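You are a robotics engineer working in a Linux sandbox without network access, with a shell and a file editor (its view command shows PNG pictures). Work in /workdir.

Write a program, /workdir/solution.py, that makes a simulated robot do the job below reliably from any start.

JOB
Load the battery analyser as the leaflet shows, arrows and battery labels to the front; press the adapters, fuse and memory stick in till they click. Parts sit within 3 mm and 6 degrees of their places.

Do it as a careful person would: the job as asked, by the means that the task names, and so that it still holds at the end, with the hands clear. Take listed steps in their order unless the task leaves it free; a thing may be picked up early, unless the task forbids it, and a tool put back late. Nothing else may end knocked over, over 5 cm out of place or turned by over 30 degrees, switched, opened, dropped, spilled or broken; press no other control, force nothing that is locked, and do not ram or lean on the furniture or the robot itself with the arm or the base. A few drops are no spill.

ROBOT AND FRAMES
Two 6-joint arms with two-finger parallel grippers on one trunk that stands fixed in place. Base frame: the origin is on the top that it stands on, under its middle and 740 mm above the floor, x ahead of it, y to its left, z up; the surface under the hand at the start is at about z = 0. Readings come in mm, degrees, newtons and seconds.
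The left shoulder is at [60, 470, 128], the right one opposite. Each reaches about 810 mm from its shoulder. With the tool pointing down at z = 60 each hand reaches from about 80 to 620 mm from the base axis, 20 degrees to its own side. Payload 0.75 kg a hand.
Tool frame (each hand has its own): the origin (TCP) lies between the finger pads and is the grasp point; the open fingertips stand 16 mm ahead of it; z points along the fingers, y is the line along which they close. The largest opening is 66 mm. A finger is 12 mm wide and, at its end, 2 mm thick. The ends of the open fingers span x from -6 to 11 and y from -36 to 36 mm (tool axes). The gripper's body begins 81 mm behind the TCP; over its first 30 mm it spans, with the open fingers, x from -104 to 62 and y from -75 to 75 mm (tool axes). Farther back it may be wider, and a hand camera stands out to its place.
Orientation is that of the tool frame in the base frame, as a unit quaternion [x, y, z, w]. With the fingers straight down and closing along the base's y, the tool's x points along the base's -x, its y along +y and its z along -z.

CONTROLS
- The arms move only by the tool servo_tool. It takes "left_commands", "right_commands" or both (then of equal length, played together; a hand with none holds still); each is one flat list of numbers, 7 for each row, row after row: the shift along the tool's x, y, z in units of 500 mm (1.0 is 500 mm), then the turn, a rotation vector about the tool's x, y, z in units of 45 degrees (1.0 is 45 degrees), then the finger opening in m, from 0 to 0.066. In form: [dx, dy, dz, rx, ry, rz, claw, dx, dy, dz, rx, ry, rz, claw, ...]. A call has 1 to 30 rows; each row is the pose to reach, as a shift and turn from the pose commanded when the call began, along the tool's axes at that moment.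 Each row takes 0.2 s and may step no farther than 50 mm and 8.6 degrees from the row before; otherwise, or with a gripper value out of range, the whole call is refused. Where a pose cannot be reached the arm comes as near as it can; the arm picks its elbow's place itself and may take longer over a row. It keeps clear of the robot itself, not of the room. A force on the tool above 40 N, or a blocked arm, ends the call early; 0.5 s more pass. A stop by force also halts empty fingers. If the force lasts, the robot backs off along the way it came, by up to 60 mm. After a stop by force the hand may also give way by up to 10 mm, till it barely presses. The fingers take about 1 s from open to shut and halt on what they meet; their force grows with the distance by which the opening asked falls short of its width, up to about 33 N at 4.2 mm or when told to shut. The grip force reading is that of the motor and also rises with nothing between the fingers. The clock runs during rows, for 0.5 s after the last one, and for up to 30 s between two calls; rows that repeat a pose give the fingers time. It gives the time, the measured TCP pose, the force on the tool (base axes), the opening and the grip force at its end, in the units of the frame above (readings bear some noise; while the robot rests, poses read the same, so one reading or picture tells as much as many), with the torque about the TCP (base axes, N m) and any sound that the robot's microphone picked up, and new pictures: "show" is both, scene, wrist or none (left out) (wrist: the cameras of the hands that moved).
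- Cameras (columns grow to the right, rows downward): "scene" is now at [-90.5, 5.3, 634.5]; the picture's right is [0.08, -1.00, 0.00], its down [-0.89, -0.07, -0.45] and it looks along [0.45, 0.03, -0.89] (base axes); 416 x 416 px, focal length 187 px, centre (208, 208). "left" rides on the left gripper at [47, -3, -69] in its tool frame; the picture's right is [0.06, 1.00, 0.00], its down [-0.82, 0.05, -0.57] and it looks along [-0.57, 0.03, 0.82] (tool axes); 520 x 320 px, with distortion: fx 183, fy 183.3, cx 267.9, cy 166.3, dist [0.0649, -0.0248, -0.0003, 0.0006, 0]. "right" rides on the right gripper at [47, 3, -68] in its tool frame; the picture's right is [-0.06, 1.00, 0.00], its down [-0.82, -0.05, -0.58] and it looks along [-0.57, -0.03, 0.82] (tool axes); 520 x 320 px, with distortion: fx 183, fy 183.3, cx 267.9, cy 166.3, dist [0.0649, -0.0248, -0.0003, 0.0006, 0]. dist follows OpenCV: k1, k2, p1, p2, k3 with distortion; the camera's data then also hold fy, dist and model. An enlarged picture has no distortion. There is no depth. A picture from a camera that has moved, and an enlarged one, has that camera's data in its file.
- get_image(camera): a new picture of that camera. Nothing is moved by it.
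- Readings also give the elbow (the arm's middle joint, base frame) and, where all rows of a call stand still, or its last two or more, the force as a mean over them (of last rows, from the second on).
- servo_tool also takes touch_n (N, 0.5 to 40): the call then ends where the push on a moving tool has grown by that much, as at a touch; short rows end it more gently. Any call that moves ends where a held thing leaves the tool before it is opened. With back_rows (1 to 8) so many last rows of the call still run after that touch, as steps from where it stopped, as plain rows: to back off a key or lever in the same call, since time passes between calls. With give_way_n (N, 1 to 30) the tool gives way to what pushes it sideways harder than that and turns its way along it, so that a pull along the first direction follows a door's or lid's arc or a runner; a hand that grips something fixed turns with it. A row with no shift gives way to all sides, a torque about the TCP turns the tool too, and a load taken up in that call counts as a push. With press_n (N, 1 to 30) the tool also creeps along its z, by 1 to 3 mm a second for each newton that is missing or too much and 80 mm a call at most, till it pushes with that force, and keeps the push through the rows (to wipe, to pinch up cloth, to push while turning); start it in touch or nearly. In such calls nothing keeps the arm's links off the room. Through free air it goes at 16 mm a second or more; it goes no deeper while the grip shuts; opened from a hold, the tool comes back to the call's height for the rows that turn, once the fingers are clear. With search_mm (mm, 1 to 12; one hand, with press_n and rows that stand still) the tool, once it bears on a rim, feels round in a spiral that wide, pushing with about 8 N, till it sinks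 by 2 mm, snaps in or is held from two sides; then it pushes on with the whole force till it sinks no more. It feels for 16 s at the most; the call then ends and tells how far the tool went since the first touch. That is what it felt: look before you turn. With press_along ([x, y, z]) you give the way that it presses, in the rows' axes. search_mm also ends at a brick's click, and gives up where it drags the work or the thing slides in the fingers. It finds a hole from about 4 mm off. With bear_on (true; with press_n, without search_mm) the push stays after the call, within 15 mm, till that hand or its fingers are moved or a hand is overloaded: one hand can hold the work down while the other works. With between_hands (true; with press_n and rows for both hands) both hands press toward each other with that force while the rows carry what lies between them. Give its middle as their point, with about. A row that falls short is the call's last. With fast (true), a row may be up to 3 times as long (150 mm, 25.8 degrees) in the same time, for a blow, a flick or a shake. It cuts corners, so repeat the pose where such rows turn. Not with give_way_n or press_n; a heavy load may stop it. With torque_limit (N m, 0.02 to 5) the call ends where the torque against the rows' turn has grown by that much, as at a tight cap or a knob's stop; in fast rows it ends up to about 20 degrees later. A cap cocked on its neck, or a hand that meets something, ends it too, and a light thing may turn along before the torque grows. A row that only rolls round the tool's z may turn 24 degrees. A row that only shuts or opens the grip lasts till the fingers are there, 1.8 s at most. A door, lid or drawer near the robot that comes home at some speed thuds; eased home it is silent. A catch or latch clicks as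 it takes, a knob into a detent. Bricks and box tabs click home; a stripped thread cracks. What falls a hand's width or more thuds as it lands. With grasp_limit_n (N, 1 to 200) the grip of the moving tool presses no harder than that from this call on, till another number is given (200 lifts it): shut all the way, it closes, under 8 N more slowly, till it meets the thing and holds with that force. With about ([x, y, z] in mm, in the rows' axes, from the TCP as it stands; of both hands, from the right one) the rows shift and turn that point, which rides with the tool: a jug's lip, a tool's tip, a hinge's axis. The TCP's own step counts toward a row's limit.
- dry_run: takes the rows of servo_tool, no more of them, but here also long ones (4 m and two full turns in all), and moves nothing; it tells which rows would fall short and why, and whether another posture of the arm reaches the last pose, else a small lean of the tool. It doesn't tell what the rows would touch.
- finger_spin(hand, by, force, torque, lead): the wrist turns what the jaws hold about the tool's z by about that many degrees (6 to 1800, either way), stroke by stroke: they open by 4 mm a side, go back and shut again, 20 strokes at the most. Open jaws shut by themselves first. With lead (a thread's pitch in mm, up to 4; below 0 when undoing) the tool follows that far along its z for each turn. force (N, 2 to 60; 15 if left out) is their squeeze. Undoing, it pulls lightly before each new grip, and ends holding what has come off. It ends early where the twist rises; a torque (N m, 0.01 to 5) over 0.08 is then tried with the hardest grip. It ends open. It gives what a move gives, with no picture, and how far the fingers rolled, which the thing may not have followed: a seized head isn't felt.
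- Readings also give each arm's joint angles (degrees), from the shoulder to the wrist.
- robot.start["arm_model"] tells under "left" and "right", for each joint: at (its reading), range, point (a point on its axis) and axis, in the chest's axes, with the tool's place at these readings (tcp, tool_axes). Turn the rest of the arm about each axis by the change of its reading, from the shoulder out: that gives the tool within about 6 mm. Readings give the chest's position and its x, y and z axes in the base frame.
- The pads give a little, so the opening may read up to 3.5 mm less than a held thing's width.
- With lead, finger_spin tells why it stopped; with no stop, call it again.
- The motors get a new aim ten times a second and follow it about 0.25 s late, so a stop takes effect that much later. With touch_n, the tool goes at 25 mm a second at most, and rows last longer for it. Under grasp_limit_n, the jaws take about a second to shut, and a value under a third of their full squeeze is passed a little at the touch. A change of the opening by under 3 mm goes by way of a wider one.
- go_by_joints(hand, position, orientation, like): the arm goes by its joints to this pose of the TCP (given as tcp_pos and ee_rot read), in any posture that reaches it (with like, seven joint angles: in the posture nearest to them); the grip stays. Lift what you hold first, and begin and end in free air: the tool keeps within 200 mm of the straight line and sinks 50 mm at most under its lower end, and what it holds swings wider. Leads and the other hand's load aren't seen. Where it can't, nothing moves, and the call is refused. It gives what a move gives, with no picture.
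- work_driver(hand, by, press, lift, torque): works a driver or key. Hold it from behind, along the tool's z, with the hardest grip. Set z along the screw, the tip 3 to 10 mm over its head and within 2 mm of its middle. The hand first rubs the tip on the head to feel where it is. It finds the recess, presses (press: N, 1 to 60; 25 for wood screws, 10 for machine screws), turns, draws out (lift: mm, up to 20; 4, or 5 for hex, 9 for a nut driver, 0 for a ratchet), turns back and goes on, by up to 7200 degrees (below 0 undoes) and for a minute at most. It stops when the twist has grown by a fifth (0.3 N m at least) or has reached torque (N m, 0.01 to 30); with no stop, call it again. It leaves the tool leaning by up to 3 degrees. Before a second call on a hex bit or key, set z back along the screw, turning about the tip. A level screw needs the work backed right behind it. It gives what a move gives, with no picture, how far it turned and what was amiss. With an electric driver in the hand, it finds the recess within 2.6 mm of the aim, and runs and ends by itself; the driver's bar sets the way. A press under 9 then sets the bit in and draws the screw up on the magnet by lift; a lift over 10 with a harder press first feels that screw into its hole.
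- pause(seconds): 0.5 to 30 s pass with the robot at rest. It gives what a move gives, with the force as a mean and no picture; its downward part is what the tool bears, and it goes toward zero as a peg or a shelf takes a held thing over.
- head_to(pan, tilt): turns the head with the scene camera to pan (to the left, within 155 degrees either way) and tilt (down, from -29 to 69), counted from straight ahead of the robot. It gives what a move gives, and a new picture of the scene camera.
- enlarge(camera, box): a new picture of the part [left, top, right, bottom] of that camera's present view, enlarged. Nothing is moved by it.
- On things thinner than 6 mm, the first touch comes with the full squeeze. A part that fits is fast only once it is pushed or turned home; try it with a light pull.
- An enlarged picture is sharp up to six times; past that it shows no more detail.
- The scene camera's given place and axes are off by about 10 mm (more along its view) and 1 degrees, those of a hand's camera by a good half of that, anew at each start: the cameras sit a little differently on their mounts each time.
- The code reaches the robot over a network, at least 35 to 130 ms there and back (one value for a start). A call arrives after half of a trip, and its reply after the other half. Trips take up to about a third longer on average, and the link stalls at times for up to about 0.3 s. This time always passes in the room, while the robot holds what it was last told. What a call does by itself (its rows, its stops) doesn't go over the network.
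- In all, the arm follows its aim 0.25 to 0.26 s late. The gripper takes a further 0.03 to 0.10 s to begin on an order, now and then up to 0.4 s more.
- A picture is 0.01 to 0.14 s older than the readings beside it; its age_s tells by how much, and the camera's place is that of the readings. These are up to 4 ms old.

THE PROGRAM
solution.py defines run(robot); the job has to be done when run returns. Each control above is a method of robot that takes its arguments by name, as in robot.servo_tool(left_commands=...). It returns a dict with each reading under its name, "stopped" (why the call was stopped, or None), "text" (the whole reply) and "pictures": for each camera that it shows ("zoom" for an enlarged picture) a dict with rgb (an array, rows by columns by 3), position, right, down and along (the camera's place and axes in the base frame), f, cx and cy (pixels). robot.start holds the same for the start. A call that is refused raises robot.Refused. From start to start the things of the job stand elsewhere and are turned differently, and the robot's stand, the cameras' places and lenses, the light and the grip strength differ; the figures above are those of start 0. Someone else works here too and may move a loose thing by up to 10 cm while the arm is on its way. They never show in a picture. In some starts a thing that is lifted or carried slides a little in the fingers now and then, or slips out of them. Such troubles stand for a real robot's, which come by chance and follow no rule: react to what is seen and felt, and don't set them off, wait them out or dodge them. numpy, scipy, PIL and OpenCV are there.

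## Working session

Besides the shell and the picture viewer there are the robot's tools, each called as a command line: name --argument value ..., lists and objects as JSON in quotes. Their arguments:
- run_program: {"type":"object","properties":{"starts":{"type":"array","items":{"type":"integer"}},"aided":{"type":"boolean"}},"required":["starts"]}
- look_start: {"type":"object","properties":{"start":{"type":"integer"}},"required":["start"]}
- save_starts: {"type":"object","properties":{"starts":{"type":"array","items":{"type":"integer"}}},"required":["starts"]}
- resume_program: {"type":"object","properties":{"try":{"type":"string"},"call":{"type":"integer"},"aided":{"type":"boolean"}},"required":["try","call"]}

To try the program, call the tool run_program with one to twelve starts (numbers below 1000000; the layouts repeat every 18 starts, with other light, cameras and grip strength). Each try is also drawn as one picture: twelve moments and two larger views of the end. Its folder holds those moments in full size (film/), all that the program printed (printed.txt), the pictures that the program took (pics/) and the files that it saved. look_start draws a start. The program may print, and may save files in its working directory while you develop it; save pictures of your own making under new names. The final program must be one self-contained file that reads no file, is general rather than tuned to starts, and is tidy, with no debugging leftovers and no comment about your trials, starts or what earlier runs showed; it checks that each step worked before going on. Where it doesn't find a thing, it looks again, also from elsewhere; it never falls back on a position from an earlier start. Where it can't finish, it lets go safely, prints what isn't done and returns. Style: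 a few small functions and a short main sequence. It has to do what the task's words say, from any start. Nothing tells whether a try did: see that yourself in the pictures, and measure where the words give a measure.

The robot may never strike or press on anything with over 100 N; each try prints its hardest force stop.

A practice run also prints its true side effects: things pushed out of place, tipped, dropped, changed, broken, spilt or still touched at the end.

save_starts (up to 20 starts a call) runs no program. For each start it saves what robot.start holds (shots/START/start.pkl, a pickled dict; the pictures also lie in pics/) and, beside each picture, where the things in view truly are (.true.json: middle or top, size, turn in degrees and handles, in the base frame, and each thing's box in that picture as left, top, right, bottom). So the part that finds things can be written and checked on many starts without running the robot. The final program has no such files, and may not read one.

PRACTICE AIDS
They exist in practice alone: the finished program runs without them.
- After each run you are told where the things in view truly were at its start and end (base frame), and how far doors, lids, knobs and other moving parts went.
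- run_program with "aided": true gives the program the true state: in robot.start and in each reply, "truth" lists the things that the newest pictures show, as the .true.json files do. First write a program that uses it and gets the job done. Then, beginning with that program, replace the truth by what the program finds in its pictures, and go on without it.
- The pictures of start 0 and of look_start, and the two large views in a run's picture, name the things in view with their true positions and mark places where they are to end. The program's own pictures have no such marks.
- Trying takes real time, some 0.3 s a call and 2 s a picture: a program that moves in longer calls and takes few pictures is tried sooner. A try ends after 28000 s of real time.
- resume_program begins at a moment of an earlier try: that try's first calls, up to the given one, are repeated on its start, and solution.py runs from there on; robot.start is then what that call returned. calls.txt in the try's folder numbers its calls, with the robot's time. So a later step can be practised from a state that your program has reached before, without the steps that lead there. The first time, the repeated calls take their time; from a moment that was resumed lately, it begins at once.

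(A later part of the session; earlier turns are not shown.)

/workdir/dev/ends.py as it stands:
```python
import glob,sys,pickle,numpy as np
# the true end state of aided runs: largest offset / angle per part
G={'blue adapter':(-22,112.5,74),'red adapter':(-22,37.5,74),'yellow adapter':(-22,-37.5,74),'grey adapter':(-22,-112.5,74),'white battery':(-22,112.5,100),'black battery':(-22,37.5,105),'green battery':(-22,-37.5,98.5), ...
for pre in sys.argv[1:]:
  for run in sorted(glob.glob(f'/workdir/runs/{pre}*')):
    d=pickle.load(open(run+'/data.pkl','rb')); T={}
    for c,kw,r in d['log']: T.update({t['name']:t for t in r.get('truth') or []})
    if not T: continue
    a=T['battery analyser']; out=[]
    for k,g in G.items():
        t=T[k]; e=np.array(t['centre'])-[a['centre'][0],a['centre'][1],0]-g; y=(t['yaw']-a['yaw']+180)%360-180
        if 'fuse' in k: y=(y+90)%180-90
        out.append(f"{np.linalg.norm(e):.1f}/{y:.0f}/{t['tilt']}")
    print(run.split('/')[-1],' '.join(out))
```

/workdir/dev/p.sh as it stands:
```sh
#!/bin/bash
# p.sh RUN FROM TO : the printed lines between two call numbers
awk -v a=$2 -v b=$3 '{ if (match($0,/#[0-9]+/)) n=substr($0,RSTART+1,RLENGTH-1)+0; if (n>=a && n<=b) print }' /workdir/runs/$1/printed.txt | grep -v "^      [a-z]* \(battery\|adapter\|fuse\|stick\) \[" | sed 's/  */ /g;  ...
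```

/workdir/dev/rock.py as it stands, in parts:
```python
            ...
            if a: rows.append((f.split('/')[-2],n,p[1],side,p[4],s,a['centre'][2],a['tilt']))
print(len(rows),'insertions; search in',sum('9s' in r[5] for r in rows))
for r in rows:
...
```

View /workdir/view/leaves.png

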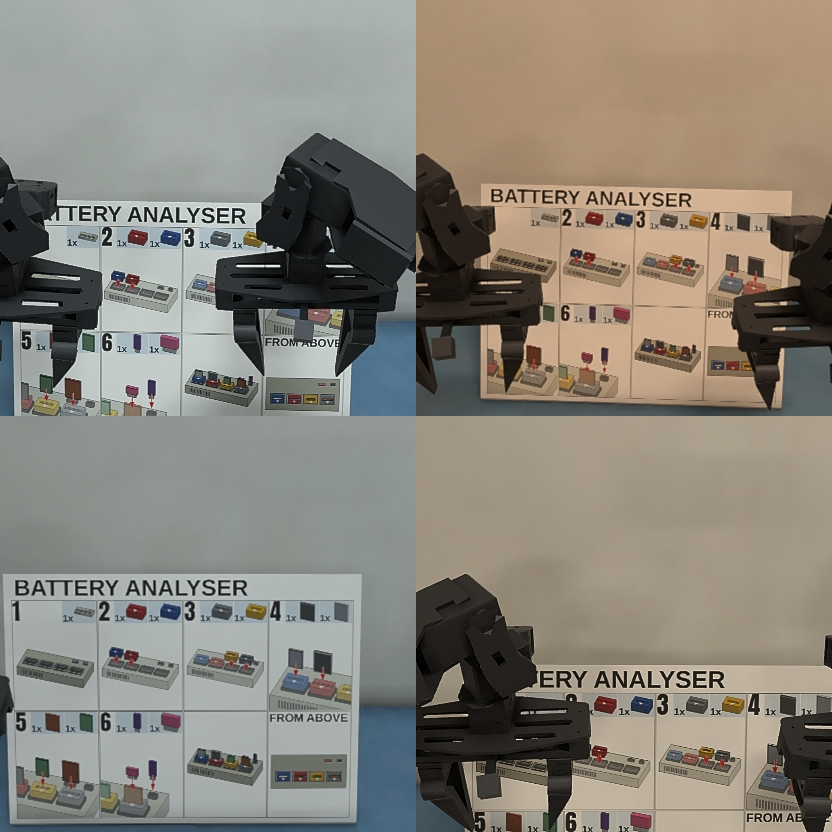

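run_program --starts '[108,110,112,115,116,117,118,120,121,122,124,125]' --aided true

```text
start 108: the program ran to its end; ended at 878 s after 611 calls; force stops 0; side effects: none; picture: runs/036_start108/film.png
truly, at the start (base frame, mm): white battery middle [317.0, -234.0, 36.0], turned -90.0 degrees; black battery middle [242.0, -319.0, 41.0], turned -90.0 degrees; green battery middle [317.0, -319.0, 35.0], turned -90.0 degrees; orange battery middle [242.0, -234.0, 39.0], turned -90.0 degrees; blue adapter middle [86.0, 76.0, 14.0], turned 77.0 degrees; red adapter middle [247.0, 254.0, 22.0], turned -40.0 degrees; yellow adapter middle [194.0, 357.0, 22.0], turned -142.0 degrees; grey adapter middle [310.0, 425.0, 14.0], turned -169.0 degrees; memory stick middle [392.0, -234.0, 34.0], turned -90.0 degrees; blade fuse middle [464.0, -331.0, 5.0], turned -92.0 degrees; battery analyser middle [317.0, 1.0, 40.0], turned -90.0 degrees; analyser board middle [317.0, 1.0, 12.0], turned -90.0 degrees; analyser leaflet middle [556.0, 27.0, 133.0], turned -92.0 degrees
truly, at the end (base frame, mm): white battery middle [296.0, 113.0, 100.0], turned -90.0 degrees; black battery middle [295.0, 38.0, 105.0], turned -90.0 degrees; green battery middle [295.0, -36.0, 99.0], turned -90.0 degrees; orange battery middle [295.0, -112.0, 102.0], turned -90.0 degrees; blue adapter middle [295.0, 113.0, 74.0], turned -90.0 degrees; red adapter middle [295.0, 38.0, 74.0], turned -90.0 degrees; yellow adapter middle [295.0, -37.0, 74.0], turned -90.0 degrees; grey adapter middle [295.0, -112.0, 74.0], turned -90.0 degrees; memory stick middle [366.0, -134.0, 86.0], turned -90.0 degrees; blade fuse middle [366.0, -84.0, 74.0], turned -90.0 degrees
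                                                                                                                                                                                                                                                                                                                                                                                                                                                                                                                                                                                                                                                                                                                                                                                                                                                                                                                                                                                                                                                                                                                                                                                                                                                                                                                                                                                                                                                                                                                                                                                                                                                                                                                                                                                                                                                                                                                                                                                                                                                                                                                                                                                                                                                                                                                                                                     
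END calls 611 t 878 cpu 201 setbacks ['#96 it is not where it was seen', '#120 the left arm was stopped: stopped in row 1 (left hand): the held thing left the tool; the commanded pose is now the measured one'] not done []

start 110: the program ran to its end; ended at 731 s after 569 calls; force stops 0; side effects: none; picture: runs/036_start110/film.png
truly, at the start (base frame, mm): white battery middle [367.0, -184.0, 36.0], turned -90.0 degrees; black battery middle [292.0, -269.0, 41.0], turned -90.0 degrees; green battery middle [367.0, -269.0, 35.0], turned -90.0 degrees; orange battery middle [292.0, -184.0, 39.0], turned -90.0 degrees; blue adapter middle [196.0, 458.0, 14.0], turned 136.0 degrees; red adapter middle [362.0, 340.0, 22.0], turned 120.0 degrees; yellow adapter middle [422.0, 490.0, 14.0], turned -173.0 degrees; grey adapter middle [220.0, 218.0, 18.0], turned -147.0 degrees; memory stick middle [442.0, -184.0, 34.0], turned -90.0 degrees; blade fuse middle [160.0, -18.0, 14.0], turned 135.0 degrees; battery analyser middle [367.0, 51.0, 40.0], turned -90.0 degrees; analyser board middle [367.0, 51.0, 12.0], turned -90.0 degrees; analyser leaflet middle [612.0, 33.0, 133.0], turned -89.0 degrees
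truly, at the end (base frame, mm): white battery middle [346.0, 164.0, 100.0], turned -90.0 degrees; black battery middle [346.0, 89.0, 105.0], turned -90.0 degrees; green battery middle [345.0, 14.0, 98.0], turned -90.0 degrees; orange battery middle [345.0, -61.0, 102.0], turned -90.0 degrees; blue adapter middle [346.0, 164.0, 74.0], turned -90.0 degrees; red adapter middle [346.0, 89.0, 74.0], turned -90.0 degrees; yellow adapter middle [346.0, 14.0, 74.0], turned -90.0 degrees; grey adapter middle [346.0, -61.0, 74.0], turned -90.0 degrees; memory stick middle [415.0, -83.0, 86.0], turned -90.0 degrees; blade fuse middle [416.0, -33.0, 74.0], turned -90.0 degrees
                                                                                                                                                                                                                                                                                                                                                                                                                                                                                                                                                                                                                                                                                                                                                                                                                                                                                                                                                                                                                                                                                                                                                                                                                                                                                                                                                                                                                                                                                                                                                                                                                                                                                                                                                                                          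                                                                                                                                                                                                                                                                                                                                                                                                                                                                                                                                                                                                                                                                                                                                                     
END calls 569 t 730 cpu 180 setbacks [] not done []

start 112: the program ran to its end; ended at 790 s after 580 calls; force stops 0; side effects: none; picture: runs/036_start112/film.png
truly, at the start (base frame, mm): white battery middle [217.0, -234.0, 36.0], turned -90.0 degrees; black battery middle [142.0, -319.0, 41.0], turned -90.0 degrees; green battery middle [217.0, -319.0, 35.0], turned -90.0 degrees; orange battery middle [142.0, -234.0, 39.0], turned -90.0 degrees; blue adapter middle [351.0, 323.0, 20.0], turned -66.0 degrees; red adapter middle [207.0, 387.0, 19.0], turned -8.0 degrees; yellow adapter middle [151.0, 264.0, 22.0], turned -46.0 degrees; grey adapter middle [88.0, 162.0, 20.0], turned 65.0 degrees; memory stick middle [292.0, -234.0, 34.0], turned -90.0 degrees; blade fuse middle [80.0, -256.0, 5.0], turned 79.0 degrees; analyser leaflet middle [469.0, -33.0, 133.0], turned -88.0 degrees; battery analyser middle [217.0, 1.0, 40.0], turned -90.0 degrees; analyser board middle [217.0, 1.0, 12.0], turned -90.0 degrees
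truly, at the end (base frame, mm): white battery middle [195.0, 114.0, 100.0], turned -90.0 degrees; black battery middle [195.0, 39.0, 105.0], turned -90.0 degrees; green battery middle [195.0, -36.0, 99.0], turned -90.0 degrees; orange battery middle [196.0, -111.0, 102.0], turned -90.0 degrees; blue adapter middle [195.0, 114.0, 74.0], turned -90.0 degrees; red adapter middle [195.0, 39.0, 74.0], turned -90.0 degrees; yellow adapter middle [195.0, -36.0, 74.0], turned -90.0 degrees; grey adapter middle [195.0, -111.0, 74.0], turned -90.0 degrees; memory stick middle [266.0, -134.0, 86.0], turned -90.0 degrees; blade fuse middle [265.0, -84.0, 74.0], turned 90.0 degrees
                                                                                                                                                                                                                                                                                                                                                                                                                                                                                                                                                                                                                                                                                                                                                                                                                                                                                                                                                                                                                                                                                                                                                                                                                                                                                                                                                                                                                                                                                                                                                                                                                                                                                                                                                                                      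                                                                                                                                                                                                                                                                                                                                                                                                                                                                                                                                                                                                                                                                                                                                                         
END calls 580 t 789 cpu 183 setbacks [] not done []

start 115: the program ran to its end; ended at 951 s after 615 calls; force stops 0; side effects: none; picture: runs/036_start115/film.png
truly, at the start (base frame, mm): white battery middle [317.0, -234.0, 36.0], turned -90.0 degrees; black battery middle [242.0, -319.0, 41.0], turned -90.0 degrees; green battery middle [317.0, -319.0, 35.0], turned -90.0 degrees; orange battery middle [242.0, -234.0, 39.0], turned -90.0 degrees; blue adapter middle [178.0, 203.0, 19.0], turned 156.0 degrees; red adapter middle [425.0, 381.0, 20.0], turned -118.0 degrees; yellow adapter middle [172.0, 335.0, 19.0], turned -27.0 degrees; grey adapter middle [296.0, 283.0, 22.0], turned 76.0 degrees; memory stick middle [392.0, -234.0, 34.0], turned -90.0 degrees; blade fuse middle [487.0, -310.0, 14.0], turned -99.0 degrees; battery analyser middle [317.0, 1.0, 40.0], turned -90.0 degrees; analyser board middle [317.0, 1.0, 12.0], turned -90.0 degrees; analyser leaflet middle [569.0, 1.0, 133.0], turned -89.0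 degrees
truly, at the end (base frame, mm): white battery middle [318.0, -236.0, 36.0], turned -90.0 degrees; black battery middle [243.0, -321.0, 41.0], turned -90.0 degrees; green battery middle [318.0, -321.0, 35.0], turned -90.0 degrees; orange battery middle [243.0, -236.0, 39.0], turned -90.0 degrees; blue adapter middle [140.0, -5.0, 14.0], turned -57.0 degrees; red adapter middle [426.0, 382.0, 20.0], turned -115.0 degrees; yellow adapter middle [172.0, 334.0, 18.0], turned -28.0 degrees; grey adapter middle [298.0, 281.0, 22.0], turned 76.0 degrees; memory stick middle [393.0, -236.0, 34.0], turned -90.0 degrees; blade fuse middle [487.0, -310.0, 14.0], turned -99.0 degrees
                                                                                                                                                                                                                                                                                                                                                                                                                                                                                                                                                                                                                                                                                                                                                                                                                                                                                                                                                                                                                                                                                                                                                                                                                                                                                                                                                                                                                                                                                                                                                                                                                                                                                                                                                                           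                                                                                                                                                                                                                                                                                                                                                                                                                                                                        
END calls 615 t 951 cpu 228 setbacks ['#407 it does not go in', '#453 it is not where it was seen', '#578 it does not go in', '#611 it is not where it was seen'] not done ['blue adapter', 'red adapter', 'yellow adapter', 'grey adapter', 'white battery', 'black battery', 'green battery', 'orange battery', 'blade fuse', 'memory stick']

start 116: the program ran to its end; ended at 633 s after 429 calls; force stops 0; side effects: none; picture: runs/036_start116/film.png
truly, at the start (base frame, mm): white battery middle [317.0, -184.0, 36.0], turned -90.0 degrees; black battery middle [242.0, -269.0, 41.0], turned -90.0 degrees; green battery middle [317.0, -269.0, 35.0], turned -90.0 degrees; orange battery middle [242.0, -184.0, 39.0], turned -90.0 degrees; blue adapter middle [181.0, 203.0, 19.0], turned -85.0 degrees; red adapter middle [313.0, 295.0, 22.0], turned -104.0 degrees; yellow adapter middle [170.0, 278.0, 18.0], turned 158.0 degrees; grey adapter middle [389.0, 415.0, 22.0], turned -136.0 degrees; memory stick middle [392.0, -184.0, 34.0], turned -90.0 degrees; blade fuse middle [425.0, -204.0, 22.0], turned 167.0 degrees; battery analyser middle [317.0, 51.0, 40.0], turned -90.0 degrees; analyser board middle [317.0, 51.0, 12.0], turned -90.0 degrees; analyser leaflet middle [557.0, 51.0, 133.0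], turned -90.0 degrees
truly, at the end (base frame, mm): white battery middle [296.0, 164.0, 100.0], turned -90.0 degrees; black battery middle [295.0, 89.0, 105.0], turned -90.0 degrees; green battery middle [295.0, 14.0, 98.0], turned -90.0 degrees; orange battery middle [295.0, -61.0, 102.0], turned -90.0 degrees; blue adapter middle [295.0, 164.0, 74.0], turned -90.0 degrees; red adapter middle [295.0, 89.0, 74.0], turned -90.0 degrees; yellow adapter middle [295.0, 14.0, 74.0], turned -90.0 degrees; grey adapter middle [295.0, -61.0, 74.0], turned -90.0 degrees; memory stick middle [365.0, -84.0, 86.0], turned -89.0 degrees; blade fuse middle [365.0, -34.0, 74.0], turned 90.0 degrees; battery analyser middle [317.0, 51.0, 40.0], turned -90.0 degrees
                                                                                                                                                                                                                                                                                                                                                                                                                                                                                                                                                                                                                                                                                                                                                                                                                                                                                                                                                                                                                                                                                                                                                                                                                                                                                                                                                                                                                                                                                                                                                                                                                                                                                                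                                                                                                                                                                                                                                                                                                                                                                                                                                                                                                                                                                                                                                                                                                                                                                                                                                               
END calls 429 t 632 cpu 141 setbacks [] not done []

start 117: the program ran to its end; ended at 822 s after 551 calls; force stops 0; side effects: none; picture: runs/036_start117/film.png
truly, at the start (base frame, mm): white battery middle [317.0, -234.0, 36.0], turned -90.0 degrees; black battery middle [242.0, -319.0, 41.0], turned -90.0 degrees; green battery middle [317.0, -319.0, 35.0], turned -90.0 degrees; orange battery middle [242.0, -234.0, 39.0], turned -90.0 degrees; blue adapter middle [336.0, 339.0, 22.0], turned -11.0 degrees; red adapter middle [383.0, 427.0, 14.0], turned 146.0 degrees; yellow adapter middle [222.0, 233.0, 22.0], turned 99.0 degrees; grey adapter middle [421.0, 327.0, 22.0], turned -71.0 degrees; memory stick middle [392.0, -234.0, 34.0], turned -90.0 degrees; blade fuse middle [264.0, -386.0, 14.0], turned 130.0 degrees; battery analyser middle [317.0, 1.0, 40.0], turned -90.0 degrees; analyser board middle [317.0, 1.0, 12.0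], turned -90.0 degrees; analyser leaflet middle [571.0, 27.0, 133.0], turned -91.0 degrees
truly, at the end (base frame, mm): white battery middle [296.0, 114.0, 100.0], turned -90.0 degrees; black battery middle [296.0, 39.0, 105.0], turned -90.0 degrees; green battery middle [296.0, -36.0, 99.0], turned -90.0 degrees; orange battery middle [296.0, -111.0, 103.0], turned -90.0 degrees; blue adapter middle [295.0, 114.0, 74.0], turned -90.0 degrees; red adapter middle [295.0, 39.0, 74.0], turned -90.0 degrees; yellow adapter middle [295.0, -36.0, 74.0], turned -90.0 degrees; grey adapter middle [295.0, -111.0, 74.0], turned -90.0 degrees; memory stick middle [366.0, -133.0, 86.0], turned -90.0 degrees; blade fuse middle [365.0, -83.0, 74.0], turned 89.0 degrees
                                                                                                                                                                                                                                                                                                                                                                                                                                                                                                                                                                                                                                                                                                                                                                                                                                                                                                                                                                                                                                                                                                                                                                                                                                                                                                                                                                                                                                                                                                                                                                                                                                                                                          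                                                                                                                                                                                                                                                                                                                                                                                                                           
END calls 551 t 821 cpu 182 setbacks ['#87 the left arm was stopped: stopped in row 7 (left hand): the held thing left the tool; the commanded pose is now the measured one', '#162 the left arm was stopped: stopped in row 1 (left hand): the held thing left the tool; the commanded pose is now the measured one', '#191 the right arm was stopped: stopped in row 1 (right hand): the held thing left the tool; the commanded pose is now the measured one'] not done []

start 118: the program ran to its end; ended at 888 s after 569 calls; force stops 0; side effects: none; picture: runs/036_start118/film.png
truly, at the start (base frame, mm): white battery middle [317.0, -234.0, 36.0], turned -90.0 degrees; black battery middle [242.0, -319.0, 41.0], turned -90.0 degrees; green battery middle [317.0, -319.0, 35.0], turned -90.0 degrees; orange battery middle [242.0, -234.0, 39.0], turned -90.0 degrees; blue adapter middle [355.0, 245.0, 22.0], turned 165.0 degrees; red adapter middle [432.0, 324.0, 22.0], turned -29.0 degrees; yellow adapter middle [345.0, 369.0, 22.0], turned -121.0 degrees; grey adapter middle [167.0, 241.0, 18.0], turned 151.0 degrees; memory stick middle [392.0, -234.0, 34.0], turned -90.0 degrees; blade fuse middle [284.0, -392.0, 14.0], turned 144.0 degrees; battery analyser middle [317.0, 1.0, 40.0], turned -90.0 degrees; analyser board middle [317.0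, 1.0, 12.0], turned -90.0 degrees; analyser leaflet middle [576.0, -23.0, 133.0], turned -92.0 degrees
truly, at the end (base frame, mm): white battery middle [295.0, 113.0, 100.0], turned -90.0 degrees; black battery middle [296.0, 38.0, 106.0], turned -90.0 degrees; green battery middle [295.0, -37.0, 99.0], turned -89.0 degrees; orange battery middle [295.0, -111.0, 103.0], turned -91.0 degrees; blue adapter middle [295.0, 113.0, 74.0], turned -90.0 degrees; red adapter middle [295.0, 38.0, 75.0], turned -90.0 degrees; yellow adapter middle [295.0, -37.0, 74.0], turned -90.0 degrees; grey adapter middle [295.0, -112.0, 74.0], turned -90.0 degrees; memory stick middle [365.0, -134.0, 86.0], turned -90.0 degrees; blade fuse middle [365.0, -84.0, 74.0], turned 90.0 degrees
                                                                                                                                                                                                                                                                                                                                                                                                                                                                                                                                                                                                                                                                                                                                                                                                                                                                                                                                                                                                                                                                                                                                                                                                                                                                                                                                                                                                                                                                                                                                                                                                                                                                              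                                                                                                                                                                                                                                                                                                                                                                                                                                                                                                                                                                                                                                                  
END calls 569 t 888 cpu 219 setbacks ['#51 the left arm was stopped: stopped in row 15 (left hand): the held thing left the tool; the commanded pose is now the measured one', '#111 it is not where it was seen', '#129 it is not where it was seen'] not done []

start 120: the program ran to its end; ended at 746 s after 483 calls; force stops 0; side effects: none; picture: runs/036_start120/film.png
truly, at the start (base frame, mm): white battery middle [317.0, -234.0, 36.0], turned -90.0 degrees; black battery middle [242.0, -319.0, 41.0], turned -90.0 degrees; green battery middle [317.0, -319.0, 35.0], turned -90.0 degrees; orange battery middle [242.0, -234.0, 39.0], turned -90.0 degrees; blue adapter middle [426.0, 366.0, 22.0], turned -17.0 degrees; red adapter middle [227.0, 334.0, 22.0], turned 141.0 degrees; yellow adapter middle [109.0, 197.0, 14.0], turned 43.0 degrees; grey adapter middle [372.0, 248.0, 22.0], turned 72.0 degrees; memory stick middle [392.0, -234.0, 34.0], turned -90.0 degrees; battery analyser middle [317.0, 1.0, 40.0], turned -90.0 degrees; analyser board middle [317.0, 1.0, 12.0], turned -90.0 degrees; analyser leaflet middle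 [578.0, -1.0, 133.0], turned -91.0 degrees
truly, at the end (base frame, mm): white battery middle [296.0, 114.0, 100.0], turned -90.0 degrees; black battery middle [296.0, 38.0, 105.0], turned -90.0 degrees; green battery middle [296.0, -36.0, 98.0], turned -91.0 degrees; orange battery middle [296.0, -112.0, 102.0], turned -90.0 degrees; blue adapter middle [296.0, 113.0, 74.0], turned -90.0 degrees; red adapter middle [296.0, 38.0, 74.0], turned -90.0 degrees; yellow adapter middle [296.0, -37.0, 74.0], turned -90.0 degrees; grey adapter middle [296.0, -112.0, 74.0], turned -90.0 degrees; memory stick middle [366.0, -134.0, 86.0], turned -90.0 degrees; blade fuse middle [366.0, -84.0, 74.0], turned 90.0 degrees
                                                                                                                                                                                                                                                                                                                                                                                                                                                                                                                                                                                                                                                                                                                                                                                                                                                                                                                                                                                                                                                                                                                                                                                                                                                                                                                                                                                                                                                                                                                                                                                                                                                                                                                                          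                                                                                                                                                                                                                                                                                                                                                                                                                                                                                                                                                                                                                                                              
END calls 483 t 745 cpu 158 setbacks ['#52 the left arm was stopped: stopped in row 10 (left hand): the held thing left the tool; the commanded pose is now the measured one'] not done []

start 121: the program ran to its end; ended at 780 s after 489 calls; force stops 0; side effects: none; picture: runs/036_start121/film.png
truly, at the start (base frame, mm): white battery middle [367.0, -184.0, 36.0], turned -90.0 degrees; black battery middle [292.0, -269.0, 41.0], turned -90.0 degrees; green battery middle [367.0, -269.0, 35.0], turned -90.0 degrees; orange battery middle [292.0, -184.0, 39.0], turned -90.0 degrees; blue adapter middle [239.0, 210.0, 20.0], turned 2.0 degrees; red adapter middle [228.0, 359.0, 19.0], turned -64.0 degrees; yellow adapter middle [362.0, 276.0, 22.0], turned -66.0 degrees; grey adapter middle [454.0, 313.0, 22.0], turned -152.0 degrees; memory stick middle [442.0, -184.0, 34.0], turned -90.0 degrees; battery analyser middle [367.0, 51.0, 40.0], turned -90.0 degrees; analyser board middle [367.0, 51.0, 12.0], turned -90.0 degrees; analyser leaflet middle [613.0, 76.0, 133.0], turned -91.0 degrees
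truly, at the end (base frame, mm): white battery middle [345.0, 163.0, 100.0], turned -90.0 degrees; black battery middle [345.0, 88.0, 105.0], turned -90.0 degrees; green battery middle [345.0, 13.0, 99.0], turned -90.0 degrees; orange battery middle [345.0, -62.0, 102.0], turned -90.0 degrees; blue adapter middle [345.0, 163.0, 74.0], turned -90.0 degrees; red adapter middle [345.0, 88.0, 74.0], turned -90.0 degrees; yellow adapter middle [345.0, 13.0, 74.0], turned -90.0 degrees; grey adapter middle [345.0, -62.0, 74.0], turned -90.0 degrees; memory stick middle [416.0, -84.0, 86.0], turned -90.0 degrees; blade fuse middle [416.0, -34.0, 74.0], turned -91.0 degrees; battery analyser middle [367.0, 51.0, 40.0], turned -90.0 degrees
                                                                                                                                                                                                                                                                                                                                                                                                                                                                                                                                                                                                                                                                                                                                                                                                                                                                                                                                                                                                                                                                                                                                                                                                                                                                                                                                                                                                                                                                                                                                                                                                                                                                                                                       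                                                                                                                                                                                                                                                                                                                                                                                                                                                                                                                                                                                                                                                                                                                                                                                       
END calls 489 t 779 cpu 173 setbacks ['#88 it is not where it was seen'] not done []

start 122: the program ran to its end; ended at 912 s after 767 calls; force stops 0; side effects: none; picture: runs/036_start122/film.png
truly, at the start (base frame, mm): white battery middle [367.0, -184.0, 36.0], turned -90.0 degrees; black battery middle [292.0, -269.0, 41.0], turned -90.0 degrees; green battery middle [367.0, -269.0, 35.0], turned -90.0 degrees; orange battery middle [292.0, -184.0, 39.0], turned -90.0 degrees; blue adapter middle [276.0, 448.0, 18.0], turned 17.0 degrees; red adapter middle [430.0, 385.0, 22.0], turned -37.0 degrees; yellow adapter middle [93.0, 115.0, 14.0], turned -116.0 degrees; grey adapter middle [465.0, 266.0, 22.0], turned 100.0 degrees; memory stick middle [442.0, -184.0, 34.0], turned -90.0 degrees; blade fuse middle [508.0, -228.0, 5.0], turned -108.0 degrees; battery analyser middle [367.0, 51.0, 40.0], turned -90.0 degrees; analyser board middle [367.0, 51.0, 12.0], turned -90.0 degrees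; analyser leaflet middle [610.0, 45.0, 133.0], turned -90.0 degrees
truly, at the end (base frame, mm): white battery middle [345.0, 163.0, 100.0], turned -90.0 degrees; black battery middle [345.0, 88.0, 105.0], turned -90.0 degrees; green battery middle [345.0, 13.0, 99.0], turned -90.0 degrees; orange battery middle [345.0, -61.0, 102.0], turned -90.0 degrees; blue adapter middle [345.0, 163.0, 74.0], turned -90.0 degrees; red adapter middle [345.0, 88.0, 74.0], turned -90.0 degrees; yellow adapter middle [345.0, 13.0, 74.0], turned -90.0 degrees; grey adapter middle [345.0, -62.0, 74.0], turned -90.0 degrees; memory stick middle [415.0, -84.0, 86.0], turned -90.0 degrees; blade fuse middle [416.0, -34.0, 74.0], turned -90.0 degrees; battery analyser middle [367.0, 51.0, 40.0], turned -90.0 degrees
                                                                                                                                                                                                                                                                                                                                                                                                                                                                                                                                                                                                                                                                                                                                                                                                                                                                                                                                                                                                                                                                                                                                                                                                                                                                                                                                                                                                                                                                                                                                                                                                                                                  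                                                                                                                                                                                                                                                                                                                                                                                                                                                                                                                                                                                                                                                                                                                                                                                                                                                                                             
END calls 767 t 911 cpu 243 setbacks [] not done []

start 124: the program ran to its end; ended at 804 s after 563 calls; force stops 0; side effects: none; picture: runs/036_start124/film.png
truly, at the start (base frame, mm): white battery middle [217.0, -234.0, 36.0], turned -90.0 degrees; black battery middle [142.0, -319.0, 41.0], turned -90.0 degrees; green battery middle [217.0, -319.0, 35.0], turned -90.0 degrees; orange battery middle [142.0, -234.0, 39.0], turned -90.0 degrees; blue adapter middle [102.0, 211.0, 22.0], turned -171.0 degrees; red adapter middle [227.0, 416.0, 14.0], turned -119.0 degrees; yellow adapter middle [219.0, 258.0, 22.0], turned -99.0 degrees; grey adapter middle [350.0, 303.0, 20.0], turned 29.0 degrees; memory stick middle [292.0, -234.0, 34.0], turned -90.0 degrees; blade fuse middle [-30.0, -181.0, 14.0], turned -83.0 degrees; analyser leaflet middle [465.0, 5.0, 133.0], turned -90.0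 degrees; battery analyser middle [217.0, 1.0, 40.0], turned -90.0 degrees; analyser board middle [217.0, 1.0, 12.0], turned -90.0 degrees
truly, at the end (base frame, mm): white battery middle [195.0, 113.0, 100.0], turned -90.0 degrees; black battery middle [195.0, 38.0, 105.0], turned -90.0 degrees; green battery middle [195.0, -37.0, 99.0], turned -90.0 degrees; orange battery middle [195.0, -112.0, 103.0], turned -90.0 degrees; blue adapter middle [195.0, 113.0, 74.0], turned -90.0 degrees; red adapter middle [195.0, 38.0, 74.0], turned -90.0 degrees; yellow adapter middle [195.0, -37.0, 74.0], turned -90.0 degrees; grey adapter middle [195.0, -112.0, 74.0], turned -90.0 degrees; memory stick middle [265.0, -134.0, 86.0], turned -90.0 degrees; blade fuse middle [265.0, -84.0, 74.0], turned 90.0 degrees
                                                                                                                                                                                                                                                                                                                                                                                                                                                                                                                                                                                                                                                                                                                                                                                                                                                                                                                                                                                                                                                                                                                                                                                                                                                                                                                                                                                                                                                                                                                                                                                                                                           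                                                                                                                                                                                                                                                                                                                                                                                                                                                                                                                                                                                                                                                                                                                                                                                                                                                                                                    
END calls 563 t 803 cpu 169 setbacks [] not done []

start 125: the program ran to its end; ended at 962 s after 672 calls; force stops 0; side effects: none; picture: runs/036_start125/film.png
truly, at the start (base frame, mm): white battery middle [217.0, -234.0, 36.0], turned -90.0 degrees; black battery middle [142.0, -319.0, 41.0], turned -90.0 degrees; green battery middle [217.0, -319.0, 35.0], turned -90.0 degrees; orange battery middle [142.0, -234.0, 39.0], turned -90.0 degrees; blue adapter middle [290.0, 211.0, 22.0], turned 103.0 degrees; red adapter middle [194.0, 293.0, 22.0], turned 71.0 degrees; yellow adapter middle [70.0, 153.0, 18.0], turned 155.0 degrees; grey adapter middle [325.0, 381.0, 20.0], turned -148.0 degrees; memory stick middle [292.0, -234.0, 34.0], turned -90.0 degrees; blade fuse middle [370.0, -306.0, 15.0], turned -174.0 degrees; analyser leaflet middle [464.0, -27.0, 133.0], turned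 -94.0 degrees; battery analyser middle [217.0, 1.0, 40.0], turned -90.0 degrees; analyser board middle [217.0, 1.0, 12.0], turned -90.0 degrees
truly, at the end (base frame, mm): white battery middle [195.0, 114.0, 100.0], turned -90.0 degrees; black battery middle [196.0, 38.0, 105.0], turned -90.0 degrees; green battery middle [196.0, -36.0, 99.0], turned -90.0 degrees; orange battery middle [196.0, -111.0, 102.0], turned -90.0 degrees; blue adapter middle [195.0, 113.0, 74.0], turned -90.0 degrees; red adapter middle [195.0, 38.0, 74.0], turned -90.0 degrees; yellow adapter middle [195.0, -37.0, 74.0], turned -90.0 degrees; grey adapter middle [196.0, -112.0, 74.0], turned -90.0 degrees; memory stick middle [266.0, -134.0, 86.0], turned -90.0 degrees; blade fuse middle [265.0, -84.0, 74.0], turned 89.0 degrees
                                                                                                                                                                                                                                                                                                                                                                                                                                                                                                                                                                                                                                                                                                                                                                                                                                                                                                                                                                                                                                                                                                                                                                                                                                                                                                                                                                                                                                                                                                                                                                                                                                     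                                                                                                                                                                                                                                                                                                                                                                                                                                                                                                                                                                                                                                                                                                                                                                                                                                                                         
END calls 672 t 961 cpu 248 setbacks ['#48 it is not where it was seen'] not done []
```

```bash
cd /workdir; sed -i "s/'9s' in r\[5\]/'s:' in r[5]/g" dev/rock.py; python3 dev/ends.py 036 | cut -c1-220; python3 dev/rock.py 036 | cut -c1-220; python3 dev/jump.py 036
```

```text
036_start108 0.5/0/0 0.5/0/0 0.5/0/0 0.5/0/0 1.1/0/0 0.5/0/0 0.7/0/0 0.7/0/0 1.0/0/1 1.0/0/0
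036_start110 0.5/0/0 0.5/0/0 0.5/0/0 0.5/0/0 0.5/0/0 0.5/0/0 1.2/0/0 1.2/0/0 1.0/0/2 1.4/0/1
036_start112 0.5/0/0 0.5/0/0 0.5/0/0 0.5/0/0 0.5/0/0 0.5/0/0 0.7/0/0 1.2/0/0 0.0/0/1 1.0/0/1
036_start115 203.9/33/0 373.7/-25/10 397.8/62/8 398.9/166/0 353.0/0/0 366.2/0/0 289.3/0/0 147.3/0/0 260.2/-9/0 114.8/0/0
036_start116 0.5/0/0 0.5/0/0 0.5/0/0 0.5/0/0 1.1/0/0 0.5/0/0 0.7/0/0 0.7/0/0 0.0/0/2 0.0/1/0
036_start117 0.5/0/0 0.5/0/0 0.5/0/0 0.5/0/0 1.1/0/0 1.1/0/0 1.2/0/0 1.2/0/0 1.0/-1/1 1.4/0/1
036_start118 0.5/0/0 1.1/0/1 0.5/0/0 0.5/0/0 0.5/0/0 1.5/0/1 0.7/1/0 0.7/-1/0 0.0/0/0 0.0/0/1
036_start120 0.5/0/0 0.5/0/0 0.5/0/0 0.5/0/0 0.5/0/0 0.5/0/0 0.7/-1/0 0.7/0/0 0.0/0/0 0.0/0/1
036_start121 0.5/0/0 0.5/0/0 0.5/0/0 0.5/0/0 0.5/0/0 0.5/0/0 0.7/0/0 0.7/0/0 1.0/-1/1 1.0/0/1
036_start122 0.5/0/0 0.5/0/0 0.5/0/0 0.5/0/0 0.5/0/0 0.5/0/0 0.7/0/0 0.7/0/0 1.0/0/1 0.0/0/1
036_start124 0.5/0/0 0.5/0/0 0.5/0/0 0.5/0/0 0.5/0/0 0.5/0/0 0.7/0/0 0.7/0/0 1.0/0/1 1.0/0/1
036_start125 0.5/0/0 0.5/0/0 0.5/0/0 1.1/0/0 0.5/0/0 1.1/0/0 1.2/0/0 1.2/0/0 0.0/-1/2 1.0/0/1
44 insertions; search in 6
036_start110 401 black right 5.8  5: b[1  1 45]t1 a74t1 F[8 11  8] 8: b[1  0 45]t2 a74t1 F[5  5 10] 6s: b[1  1 31]t1 a74t0 F[-2 -3 -1] 1: b[1  0 31]t1 a74t0 F[4 5 8] END 74.0 0
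036_start112 249 white right 6.0  5: b[1  1 40]t2 a74t0 F[2  2 10] 8: b[1  1 40]t2 a74t0 F[1  3 11] 6s: b[1  1 26]t2 a74t0 F[1 5 3] 1: b[1  1 26]t2 a74t0 F[1 2 8] END 74.0 0
036_start116 268 black right 5.5  5: b[0  1 45]t1 a74t1 F[7 14  9] 8: b[1  1 45]t2 a74t1 F[6 11 12] 6s: b[0  1 31]t0 a74t0 F[-2 -3 -1] 1: b[0  1 31]t0 a74t0 F[6 11  9] END 74.0 0
036_start117 329 white right 5.8  5: b[1  0 40]t2 a74t0 F[7 14 10] 8: b[1  0 39]t2 a74t0 F[6  9 12] 6s: b[1  1 26]t1 a74t0 F[3 5 4] 1: b[1  1 26]t1 a74t0 F[6 10  9] END 74.0 0
036_start118 382 black right 5.5  5: b[0  0 31]t1 a75t1 F[7 9 9] 1: b[0  0 31]t1 a75t1 F[4 7 4] END 75.0 1
036_start120 252 white right 5.9  5: b[1  0 39]t2 a74t0 F[2  6 12] 8: b[1  0 39]t2 a74t0 F[1  4 10] 6s: b[1  0 26]t1 a74t0 F[4 8 2] 1: b[1  0 26]t1 a74t0 F[4 11  6] END 74.0 0
036_start120 348 green right 5.6  5: b[1  0 38]t2 a74t0 F[1  4 14] 8: b[1  0 38]t2 a74t0 F[1  3 13] 6s: b[0  1 24]t1 a74t0 F[-2 -1  0] 1: b[0  1 24]t1 a74t0 F[0 1 5] END 74.0 0
search 6 lateral pct [0.3 0.7 0.9 0.9 0.9] z [-2.5 -2.3 -2.  -0.4 -0.   0. ]
plain 113 lateral pct [0.5 1.1 1.9 2.4 5.1] z [-6.4 -4.9 -3.3 -0.5  0.1  1.3]
036_start120 313 black battery right 5 1  [ 4.5 -2.4  0. ]
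```

```bash
cd /workdir && dev/p.sh 036_start115 0 175 175 | grep -v settle | head -60
```

```text
#4 mount a0.83 True
#8 mount a0.94 True
#12 analyser a0.82 a0.67 [-337. 3.5 0. ]
#21 calibrate left a0.92 a0.92 a0.71 a0.72 a0.82 a0.82 a0.84 [-253.4 472.5 130.1 0.6 -0.5 -0.5 -1.1 2.5 2.4] [52.6 1. -71. -28.5 -26. 82.8]
#30 calibrate right a0.86 a0.86 a0.81 a0.81 a0.81 a0.81 a0.87 [-263.9 -470.1 127.5 0.3 -0. -0.1 -1.2 -1.6 0.2] [38.9 3.3 -61.1 -26.8 -29. 90.4]
#39 follow a0.87 [0. 0. 0. 0. 0. 0.]
#39 t=62 survey a0.87 .67/42 .77/58 .69/35 .83/49 .04/20 .77/15 b.76/92 b.89/88 .83/50 .83/50 .67/88 .91/89 b.78/66 b.79/65 .77/40 .77/40 .63/65 .79/65 b.86/80 b.89/80 .92/48 
#41 t=62 PLAN blue adapter left w 40.0 z [0.13, 0.02, -0.99] -> [-22. 112.5 60. 0. 0. 0. ] z [-0.0, -0.09, -1.0] q [-57. 16. 97. -2. 61. 33.]
 #45 look_at a0.94 .04/186 b.06/187 .04/107 .04/107 .04/186 b.30/95 b.47/80 .50/77 .50/77 .50/77 .49/78 .45/80 .46/80 [-162.8 221. 30.9 25.6 113.1 113.4] true [-183. 232. 14. 
#55 t=104 PLAN blue adapter left w 40.0 z [-0.3, -0.64, -0.71] -> [-22. 112.5 60. 0. 0. 0. ] z [-0.0, -0.71, -0.71] q [-43. 6. 125. -64. 33. 96.]
 #60 look_at a0.88 .10/147 b.22/152 .16/92 .16/92 .12/147 b.84/181 b.82/181 .72/104 .73/104 .61/181 .80/181 .80/181 .82/181 [-182.8 228.3 12. -0.5 -0. -117.3] true [-183. 232.
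#62 t=134 PLAN blue adapter left w 40.0 z [-0.08, 0.04, -1.0] -> [-22. 112.5 60. 0. 0. 0. ] z [-0.0, -0.09, -1.0] q [-56. 16. 97. -2. 61. 33.]
 #67 look_at a0.90 .07/185 b.88/186 .83/107 .83/107 .64/186 .88/186 [-182.6 238.5 10.3 0.1 -0.2 -117.7] true [-183. 232. 14. -117.] tilt 0
#70 t=155 PLAN blue adapter left w 40.0 z [0.0, -0.0, -1.0] -> [-22. 112.5 60. 0. 0. 0. ] z [-0.0, -0.0, -1.0] q [-58. 19. 93. 1. 68. 30.]
 #73 look_at a0.90 .91/183 b.91/183 .81/104 .81/104 .68/183 .91/183 [-182.7 237.6 10.3 -0.2 -0.3 -117.5] true [-183. 232. 14. -117.] tilt 0
 #77 look_at a0.88 .95/187 .95/187 .95/187 [-182.7 237.9 10.4 -0. -0.2 -117.5] true [-183. 232. 14. -117.] tilt 0
#83 t=175 PLAN blue adapter left w 40.2 z [-0.0, 0.01, -1.0] -> [-22. 112.5 60. 0. 0. 0. ] z [-0.0, -0.0, -1.0] q [-58. 19. 93. 1. 68. 30.]
 #90 in_hand a0.73 .26/223 b.27/217 b.26/226 .30/142 .31/142 .22/221 [-18. 111.1 102.7 0.2 -0.1 -0. ] true [-21. 111. 104. 1.] tilt 1 w 39.2
 #96 in_hand a0.70 .21/220 b.38/230 b.57/227 [-25.6 113. 90.1 0.2 3.1 -0.3] true [-25. 113. 90. 1.] tilt 1 w 39.2
 #106 in_hand a0.69 .73/218 b.74/218 [-22.6 112.6 88.2 0.1 -2. 0.7] true [-22. 112. 88. 1.] tilt 4 w 39.2
 #115 in_hand a0.69 .76/220 b.75/220 [-21. 112.1 87.2 0. -0.6 0. ] true [-21. 112. 87. 0.] tilt 2 w 39.2
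 #121 in_hand a0.70 .76/220 b.76/220 [-22. 112.8 87.2 0.1 -0.5 -0.1] true [-22. 112. 87. 0.] tilt 2 w 39.2
 #122 left {'press_n': 5} F [-0.3, 0.3, 9.6] w 39.2 []
 part at [-22.6 112.4 79.3 0. -0.3 0. ] true [-22. 112. 80. 0.] tilt 2
 #123 left {'press_n': 10} F [-0.4, 0.8, 14.6] w 39.2 []
 part at [-22.6 112.4 78.8 0. -0.3 0.2] true [-22. 112. 79. 0.] tilt 2
 #124 left {'press_n': 14} F [0.2, 1.2, 18.0] w 39.2 []
 part at [-22.5 112.3 78.8 0. -0.3 0. ] true [-22. 112. 79. 0.] tilt 2
 #125 left {'press_n': 20} F [-2.1, 3.0, 23.3] w 39.2 []
 part at [-22.4 112.2 78.7 -0.3 -0.4 0. ] true [-22. 112. 79. 0.] tilt 2
 #126 left {'press_n': 27} F [-3.0, 5.3, 29.6] w 39.2 []
 part at [-22.4 112.2 78.7 -0.5 -0.5 0. ] true [-22. 112. 79. 0.] tilt 2
 #127 left {'press_n': 1} F [-3.6, 8.2, -2.9] w 39.2 []
 part at [-22.5 112.2 78.9 -0.1 -0.2 0.2] true [-22. 112. 79. 0.] tilt 1
 #131 in_hand a0.69 .73/170 b.74/170 [-22.7 112.7 78.9 -0.2 -0.9 0.2] true [-22. 112. 79. 0.] tilt 1 w 39.2
 #135 look_at a0.76 .45/163 b.87/165 [-23. 112.8 78.3 -0.1 -0.7 0.3] true [-22. 112. 79. 0.] tilt 1
#135 t=248 PLAN blue adapter left w 40.0 z [0.01, -0.0, -1.0] -> [-22. 112.5 60. 0. 0. 0. ] z [-0.0, -0.0, -1.0] q [-58. 18. 94. 1. 67. 30.]
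 #138 look_at a0.78 .87/164 [-22.8 112.6 78.7 -0.2 -0.7 0.4] true [-22. 112. 79. 0.] tilt 1
 #142 look_at a0.73 .88/169 .88/169 [-22.5 112.7 79.4 -0.1 -1.4 0.3] true [-22. 112. 79. 0.] tilt 1
#146 t=263 PLAN blue adapter left w 40.0 z [0.01, 0.01, -1.0] -> [-22. 112.5 60. 0. 0. 0. ] z [-0.0, -0.0, -1.0] q [-58. 18. 94. 1. 67. 30.]
 #153 in_hand a0.73 .26/221 b.39/225 b.28/222 [-23.5 112.3 102.1 -0.2 -0.4 -0.2] true [-26. 111. 102. 0.] tilt 1 w 39.0
 #163 in_hand a0.70 .26/220 b.37/218 b.39/223 [-21.4 112.6 86.2 0. 0.1 -0. ] true [-25. 112. 87. 1.] tilt 1 w 39.0
 #164 left {'press_n': 5} F [0.6, 0.6, 7.8] w 39.0 []
 part at [-18.8 113.2 80.7 -0. -0.2 -0. ] true [-22. 112. 81. 1.] tilt 1
 #165 left {'press_n': 10} F [-0.6, 1.9, 13.7] w 39.0 []
 part at [-18.7 113.1 77.5 -0.2 -0.4 0. ] true [-22. 112. 78. 1.] tilt 1
 #166 left {'press_n': 14} F [-0.4, 0.9, 17.8] w 39.0 []
 part at [-18.7 113.3 76.9 -0.2 -0.4 0. ] true [-22. 112. 77. 1.] tilt 1
 #167 left {'press_n': 20} F [-1.0, 3.3, 22.8] w 39.0 []
 part at [-18.7 113.2 76.9 -0.4 -0.4 0. ] true [-22. 112. 77. 1.] tilt 1
 #168 left {'press_n': 27} F [-1.7, 4.8, 29.5] w 39.0 []
 part at [-18.5 113.2 76.8 -0.5 -0.5 -0.2] true [-22. 112. 77. 1.] tilt 1
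 #169 left {'press_n': 1} F [-3.8, 7.2, -2.2] w 39.0 []
 part at [-18.6 113.2 77. -0.1 -0.3 -0.2] true [-22. 112. 77. 1.] tilt 1
 #173 in_hand a0.68 .19/168 b.32/171 b.28/172 [-19. 113.3 76.8 -0.1 -0.2 -0.1] true [-22. 112. 77. 1.] tilt 1 w 39.0
```

```bash
cd /workdir && cat dev/show.py | head -40; grep -h "mount a\|calibrate" runs/03[126]*/printed.txt runs/029*/printed.txt | awk '/mount/{m=m" "$3} /calibrate left/{l=$0; sub(/.*\] \[/,"",l)} /calibrate right/{r=$0; sub(/.*\] \[/,"",r); print m, "|", l, "|", r; m=""}' | sed 's/  */ /g' | head -50
```

```text
exec(open('/workdir/dev/lib.py').read())
# show.py RUN [call numbers...]: the fits of a run
def load_run(run):
    d=pickle.load(open(sorted(glob.glob(f'/workdir/runs/{run}*/data.pkl'),key=len)[0],'rb')); return d
def view_of(d,i):
    r=d['views'][i]; v=View(dict(rgb=cv2.imdecode(r['jpg'],1),f=1,cx=0,cy=0),r['camera'],r['grey'])
    v.focal,v.centre,v.lens=r['focal'],r['centre'],r['lens']; return v
PARTS={p.name:p for p in leaflet_steps()}
def tile(d,f,T=None,half=55,px=330):
    out=[];p=PARTS[f['part']];T=f['pose'] if T is None else T
    for i in f['views']:
        v=view_of(d,i); c=(T@p.middle)[:3,3]; sc=float(np.clip(px/2/half/v.pixels_per_mm(c),0.5,5))
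        im=draw(v,moved(T,p.shape),f['others'],scale=sc)
        im=cv2.resize(crop(im,v,c,half,sc),(px,px))
        cv2.putText(im,f"#{f['n']} {f['quality']:.2f}",(4,16),0,.5,(255,255,0),1); out.append(im)
    return out
def sheet(ims,name,cols=4):
    ims=ims+[np.zeros_like(ims[0])]*(-len(ims)%cols)
    cv2.imwrite(name,np.vstack([np.hstack(ims[i:i+cols]) for i in range(0,len(ims),cols)])[...,::-1])
if __name__=='__main__':
    d=load_run(sys.argv[1]); ns=list(map(int,sys.argv[2:])); ims=[]
    for n in ns:
        fs=[f for f in d['fits'] if f['n']==n]
        for f in fs[:2]: ims+=tile(d,f)
    sheet(ims,'/workdir/view/a.png')
 a0.97 a0.93 | 55.8 -5.2 -76.1 -28. -26. 83.4] | 56. 2.1 -78. -26.6 -28.5 90.2]
 a0.96 a0.95 | 46.9 -7.6 -71.2 -27.8 -26.2 83.3] | 47.5 5.2 -68.2 -27.2 -28.6 90.5]
 a0.97 a0.97 | 48.5 -4.3 -59.4 -28.1 -26.5 83.2] | 43. 7.5 -64.8 -26.5 -28.7 90. ]
 a0.95 a0.96 | 51. 1.3 -75.4 -28.4 -26.5 83.5] | 51.2 4.7 -69.2 -26.6 -28.3 90.2]
 a0.97 a0.94 | 51.6 -6.1 -67.1 -28.1 -26.2 83. ] | 52.2 -1.5 -75.5 -27.3 -28.8 90.2]
 a0.97 a0.97 | 57. -6.5 -78.7 -28.1 -25.9 83.6] | 50.4 0.1 -75.4 -26.9 -28.7 90.2]
 a0.97 a0.95 | 41.8 0.8 -52.3 -27.8 -26.5 84.1] | 52.7 3.6 -73. -26.3 -29.1 90.4]
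 a0.96 a0.91 | 53.6 0.1 -66.8 -28.2 -26.2 83.6] | 52.7 6.7 -76.9 -26.6 -28.7 89.6]
 a0.97 a0.96 | 44.5 -3.1 -71.6 -27.9 -26.9 83.7] | 55.2 4.4 -79.8 -26.6 -28.6 89.9]
 a0.97 a0.94 | 47.6 -2.9 -72.2 -28.4 -26.3 83.9] | 43.2 4.3 -58.4 -26.6 -28.5 90.4]
 a0.96 a0.92 | 50.4 0.2 -73.7 -28. -26.7 83.7] | 44.1 0.2 -67.3 -27. -28.6 90.5]
 a0.96 a0.95 | 45.2 0.2 -62.6 -28. -26.2 83.4] | 42.9 2. -68.4 -26.9 -28.5 90.5]
 a0.95 a0.97 | 35.5 0.3 -60.9 -28. -25.9 83.7] | 44.2 0.4 -75.5 -26.7 -28.6 90.1]
 a0.94 a0.96 | 42.6 -11. -68.9 -28.1 -26. 83.1] | 46.1 4.6 -62.8 -26.3 -28.7 90.3]
 a0.96 a0.92 | 42.2 -9.4 -65.4 -28.3 -26. 83.8] | 48.4 0.3 -76.3 -26.6 -28.4 90. ]
 a0.97 a0.97 | 42.1 -9.7 -58.4 -27.7 -26.5 84. ] | 44.2 -3.4 -66.1 -26.5 -28.7 90.4]
 a0.83 a0.94 | 52.6 1. -71. -28.5 -26. 82.8] | 38.9 3.3 -61.1 -26.8 -29. 90.4]
 a0.96 a0.91 | 40.1 -2.2 -56.2 -28.4 -26.8 83.5] | 49.3 6.1 -71.5 -26.2 -28.6 90.6]
 a0.97 a0.97 | 53.9 -7. -67.5 -28.1 -26.5 83. ] | 44.1 -3.4 -57.9 -26.7 -28.8 90.7]
 a0.94 a0.91 | 45.5 -6.8 -71.3 -28.4 -26.3 83.5] | 49.6 2.4 -79.9 -26.9 -27.8 90.5]
 a0.97 a0.96 | 44.5 -11.3 -66.4 -28.1 -26.8 84. ] | 41.5 3.2 -58.7 -28. -29. 90.3]
 a0.94 a0.89 | 51.8 -3.4 -76.1 -27.7 -26.5 83.6] | 48.1 3.2 -74. -26.7 -28.9 90. ]
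 a0.97 a0.93 | 47.2 -6. -59.6 -28.2 -25.8 83.9] | 58.5 4.3 -73.9 -26.5 -29. 90.1]
 a0.96 a0.95 | 56.6 -3. -67.7 -28.9 -26.2 84. ] | 50.4 5.6 -68.1 -26.8 -28.4 90.8]
 a0.96 a0.94 | 44.8 -2.6 -70.9 -28.2 -25.7 84.3] | 43.6 1.8 -72.5 -26.6 -28.1 90.1]
 a0.96 a0.94 | 49.2 -4.9 -68. -28. -25.9 82.9] | 44.9 1. -66.1 -26.7 -29. 90.4]
 a0.96 a0.97 | 47.2 -2.1 -73.9 -28.7 -26.6 84. ] | 41.6 4.2 -65.8 -26.5 -28. 91.1]
 a0.97 a0.97 | 48.8 -5.5 -68.1 -28.5 -26. 83.6] | 39. -1.9 -55.8 -27.1 -28.5 90.4]
 a0.94 a0.97 | 58.9 -2.7 -69.3 -28.2 -26.2 83.3] | 52.9 2.7 -66. -26.5 -28.3 90.2]
 a0.96 a0.95 | 43.4 0.7 -72.4 -28. -27. 83.8] | 45.1 5.9 -71. -26.9 -29. 90. ]
 a0.97 a0.95 | 46.4 -0.2 -64.8 -27.7 -26.3 82.7] | 50.8 5.6 -70.7 -27.1 -29. 90.3]
 a0.97 a0.93 | 55.8 -5.2 -76.1 -28. -26. 83.4] | 56. 2.2 -78. -26.6 -28.5 90.2]
 a0.96 a0.94 | 52.6 0.7 -64.8 -28.3 -26. 84.1] | 50.6 6.7 -69.6 -26.8 -28.9 90.6]
 a0.97 a0.93 | 44.7 2.1 -75.3 -28.2 -26.6 83.6] | 48.8 -3.3 -66.5 -26.4 -29.2 90.8]
 a0.96 a0.97 | 38.9 5. -63.2 -28.5 -26.8 83.3] | 46.1 2.1 -67.4 -27.4 -28.9 90.3]
 a0.97 a0.95 | 50. -0.8 -64.2 -28.6 -26.7 83.1] | 45.5 9.1 -69.8 -26.3 -28.6 89.6]
 a0.97 a0.97 | 45.8 -9.3 -75.5 -28. -26.9 83.3] | 48.3 -1.8 -64.5 -26.8 -29.2 90.5]
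```

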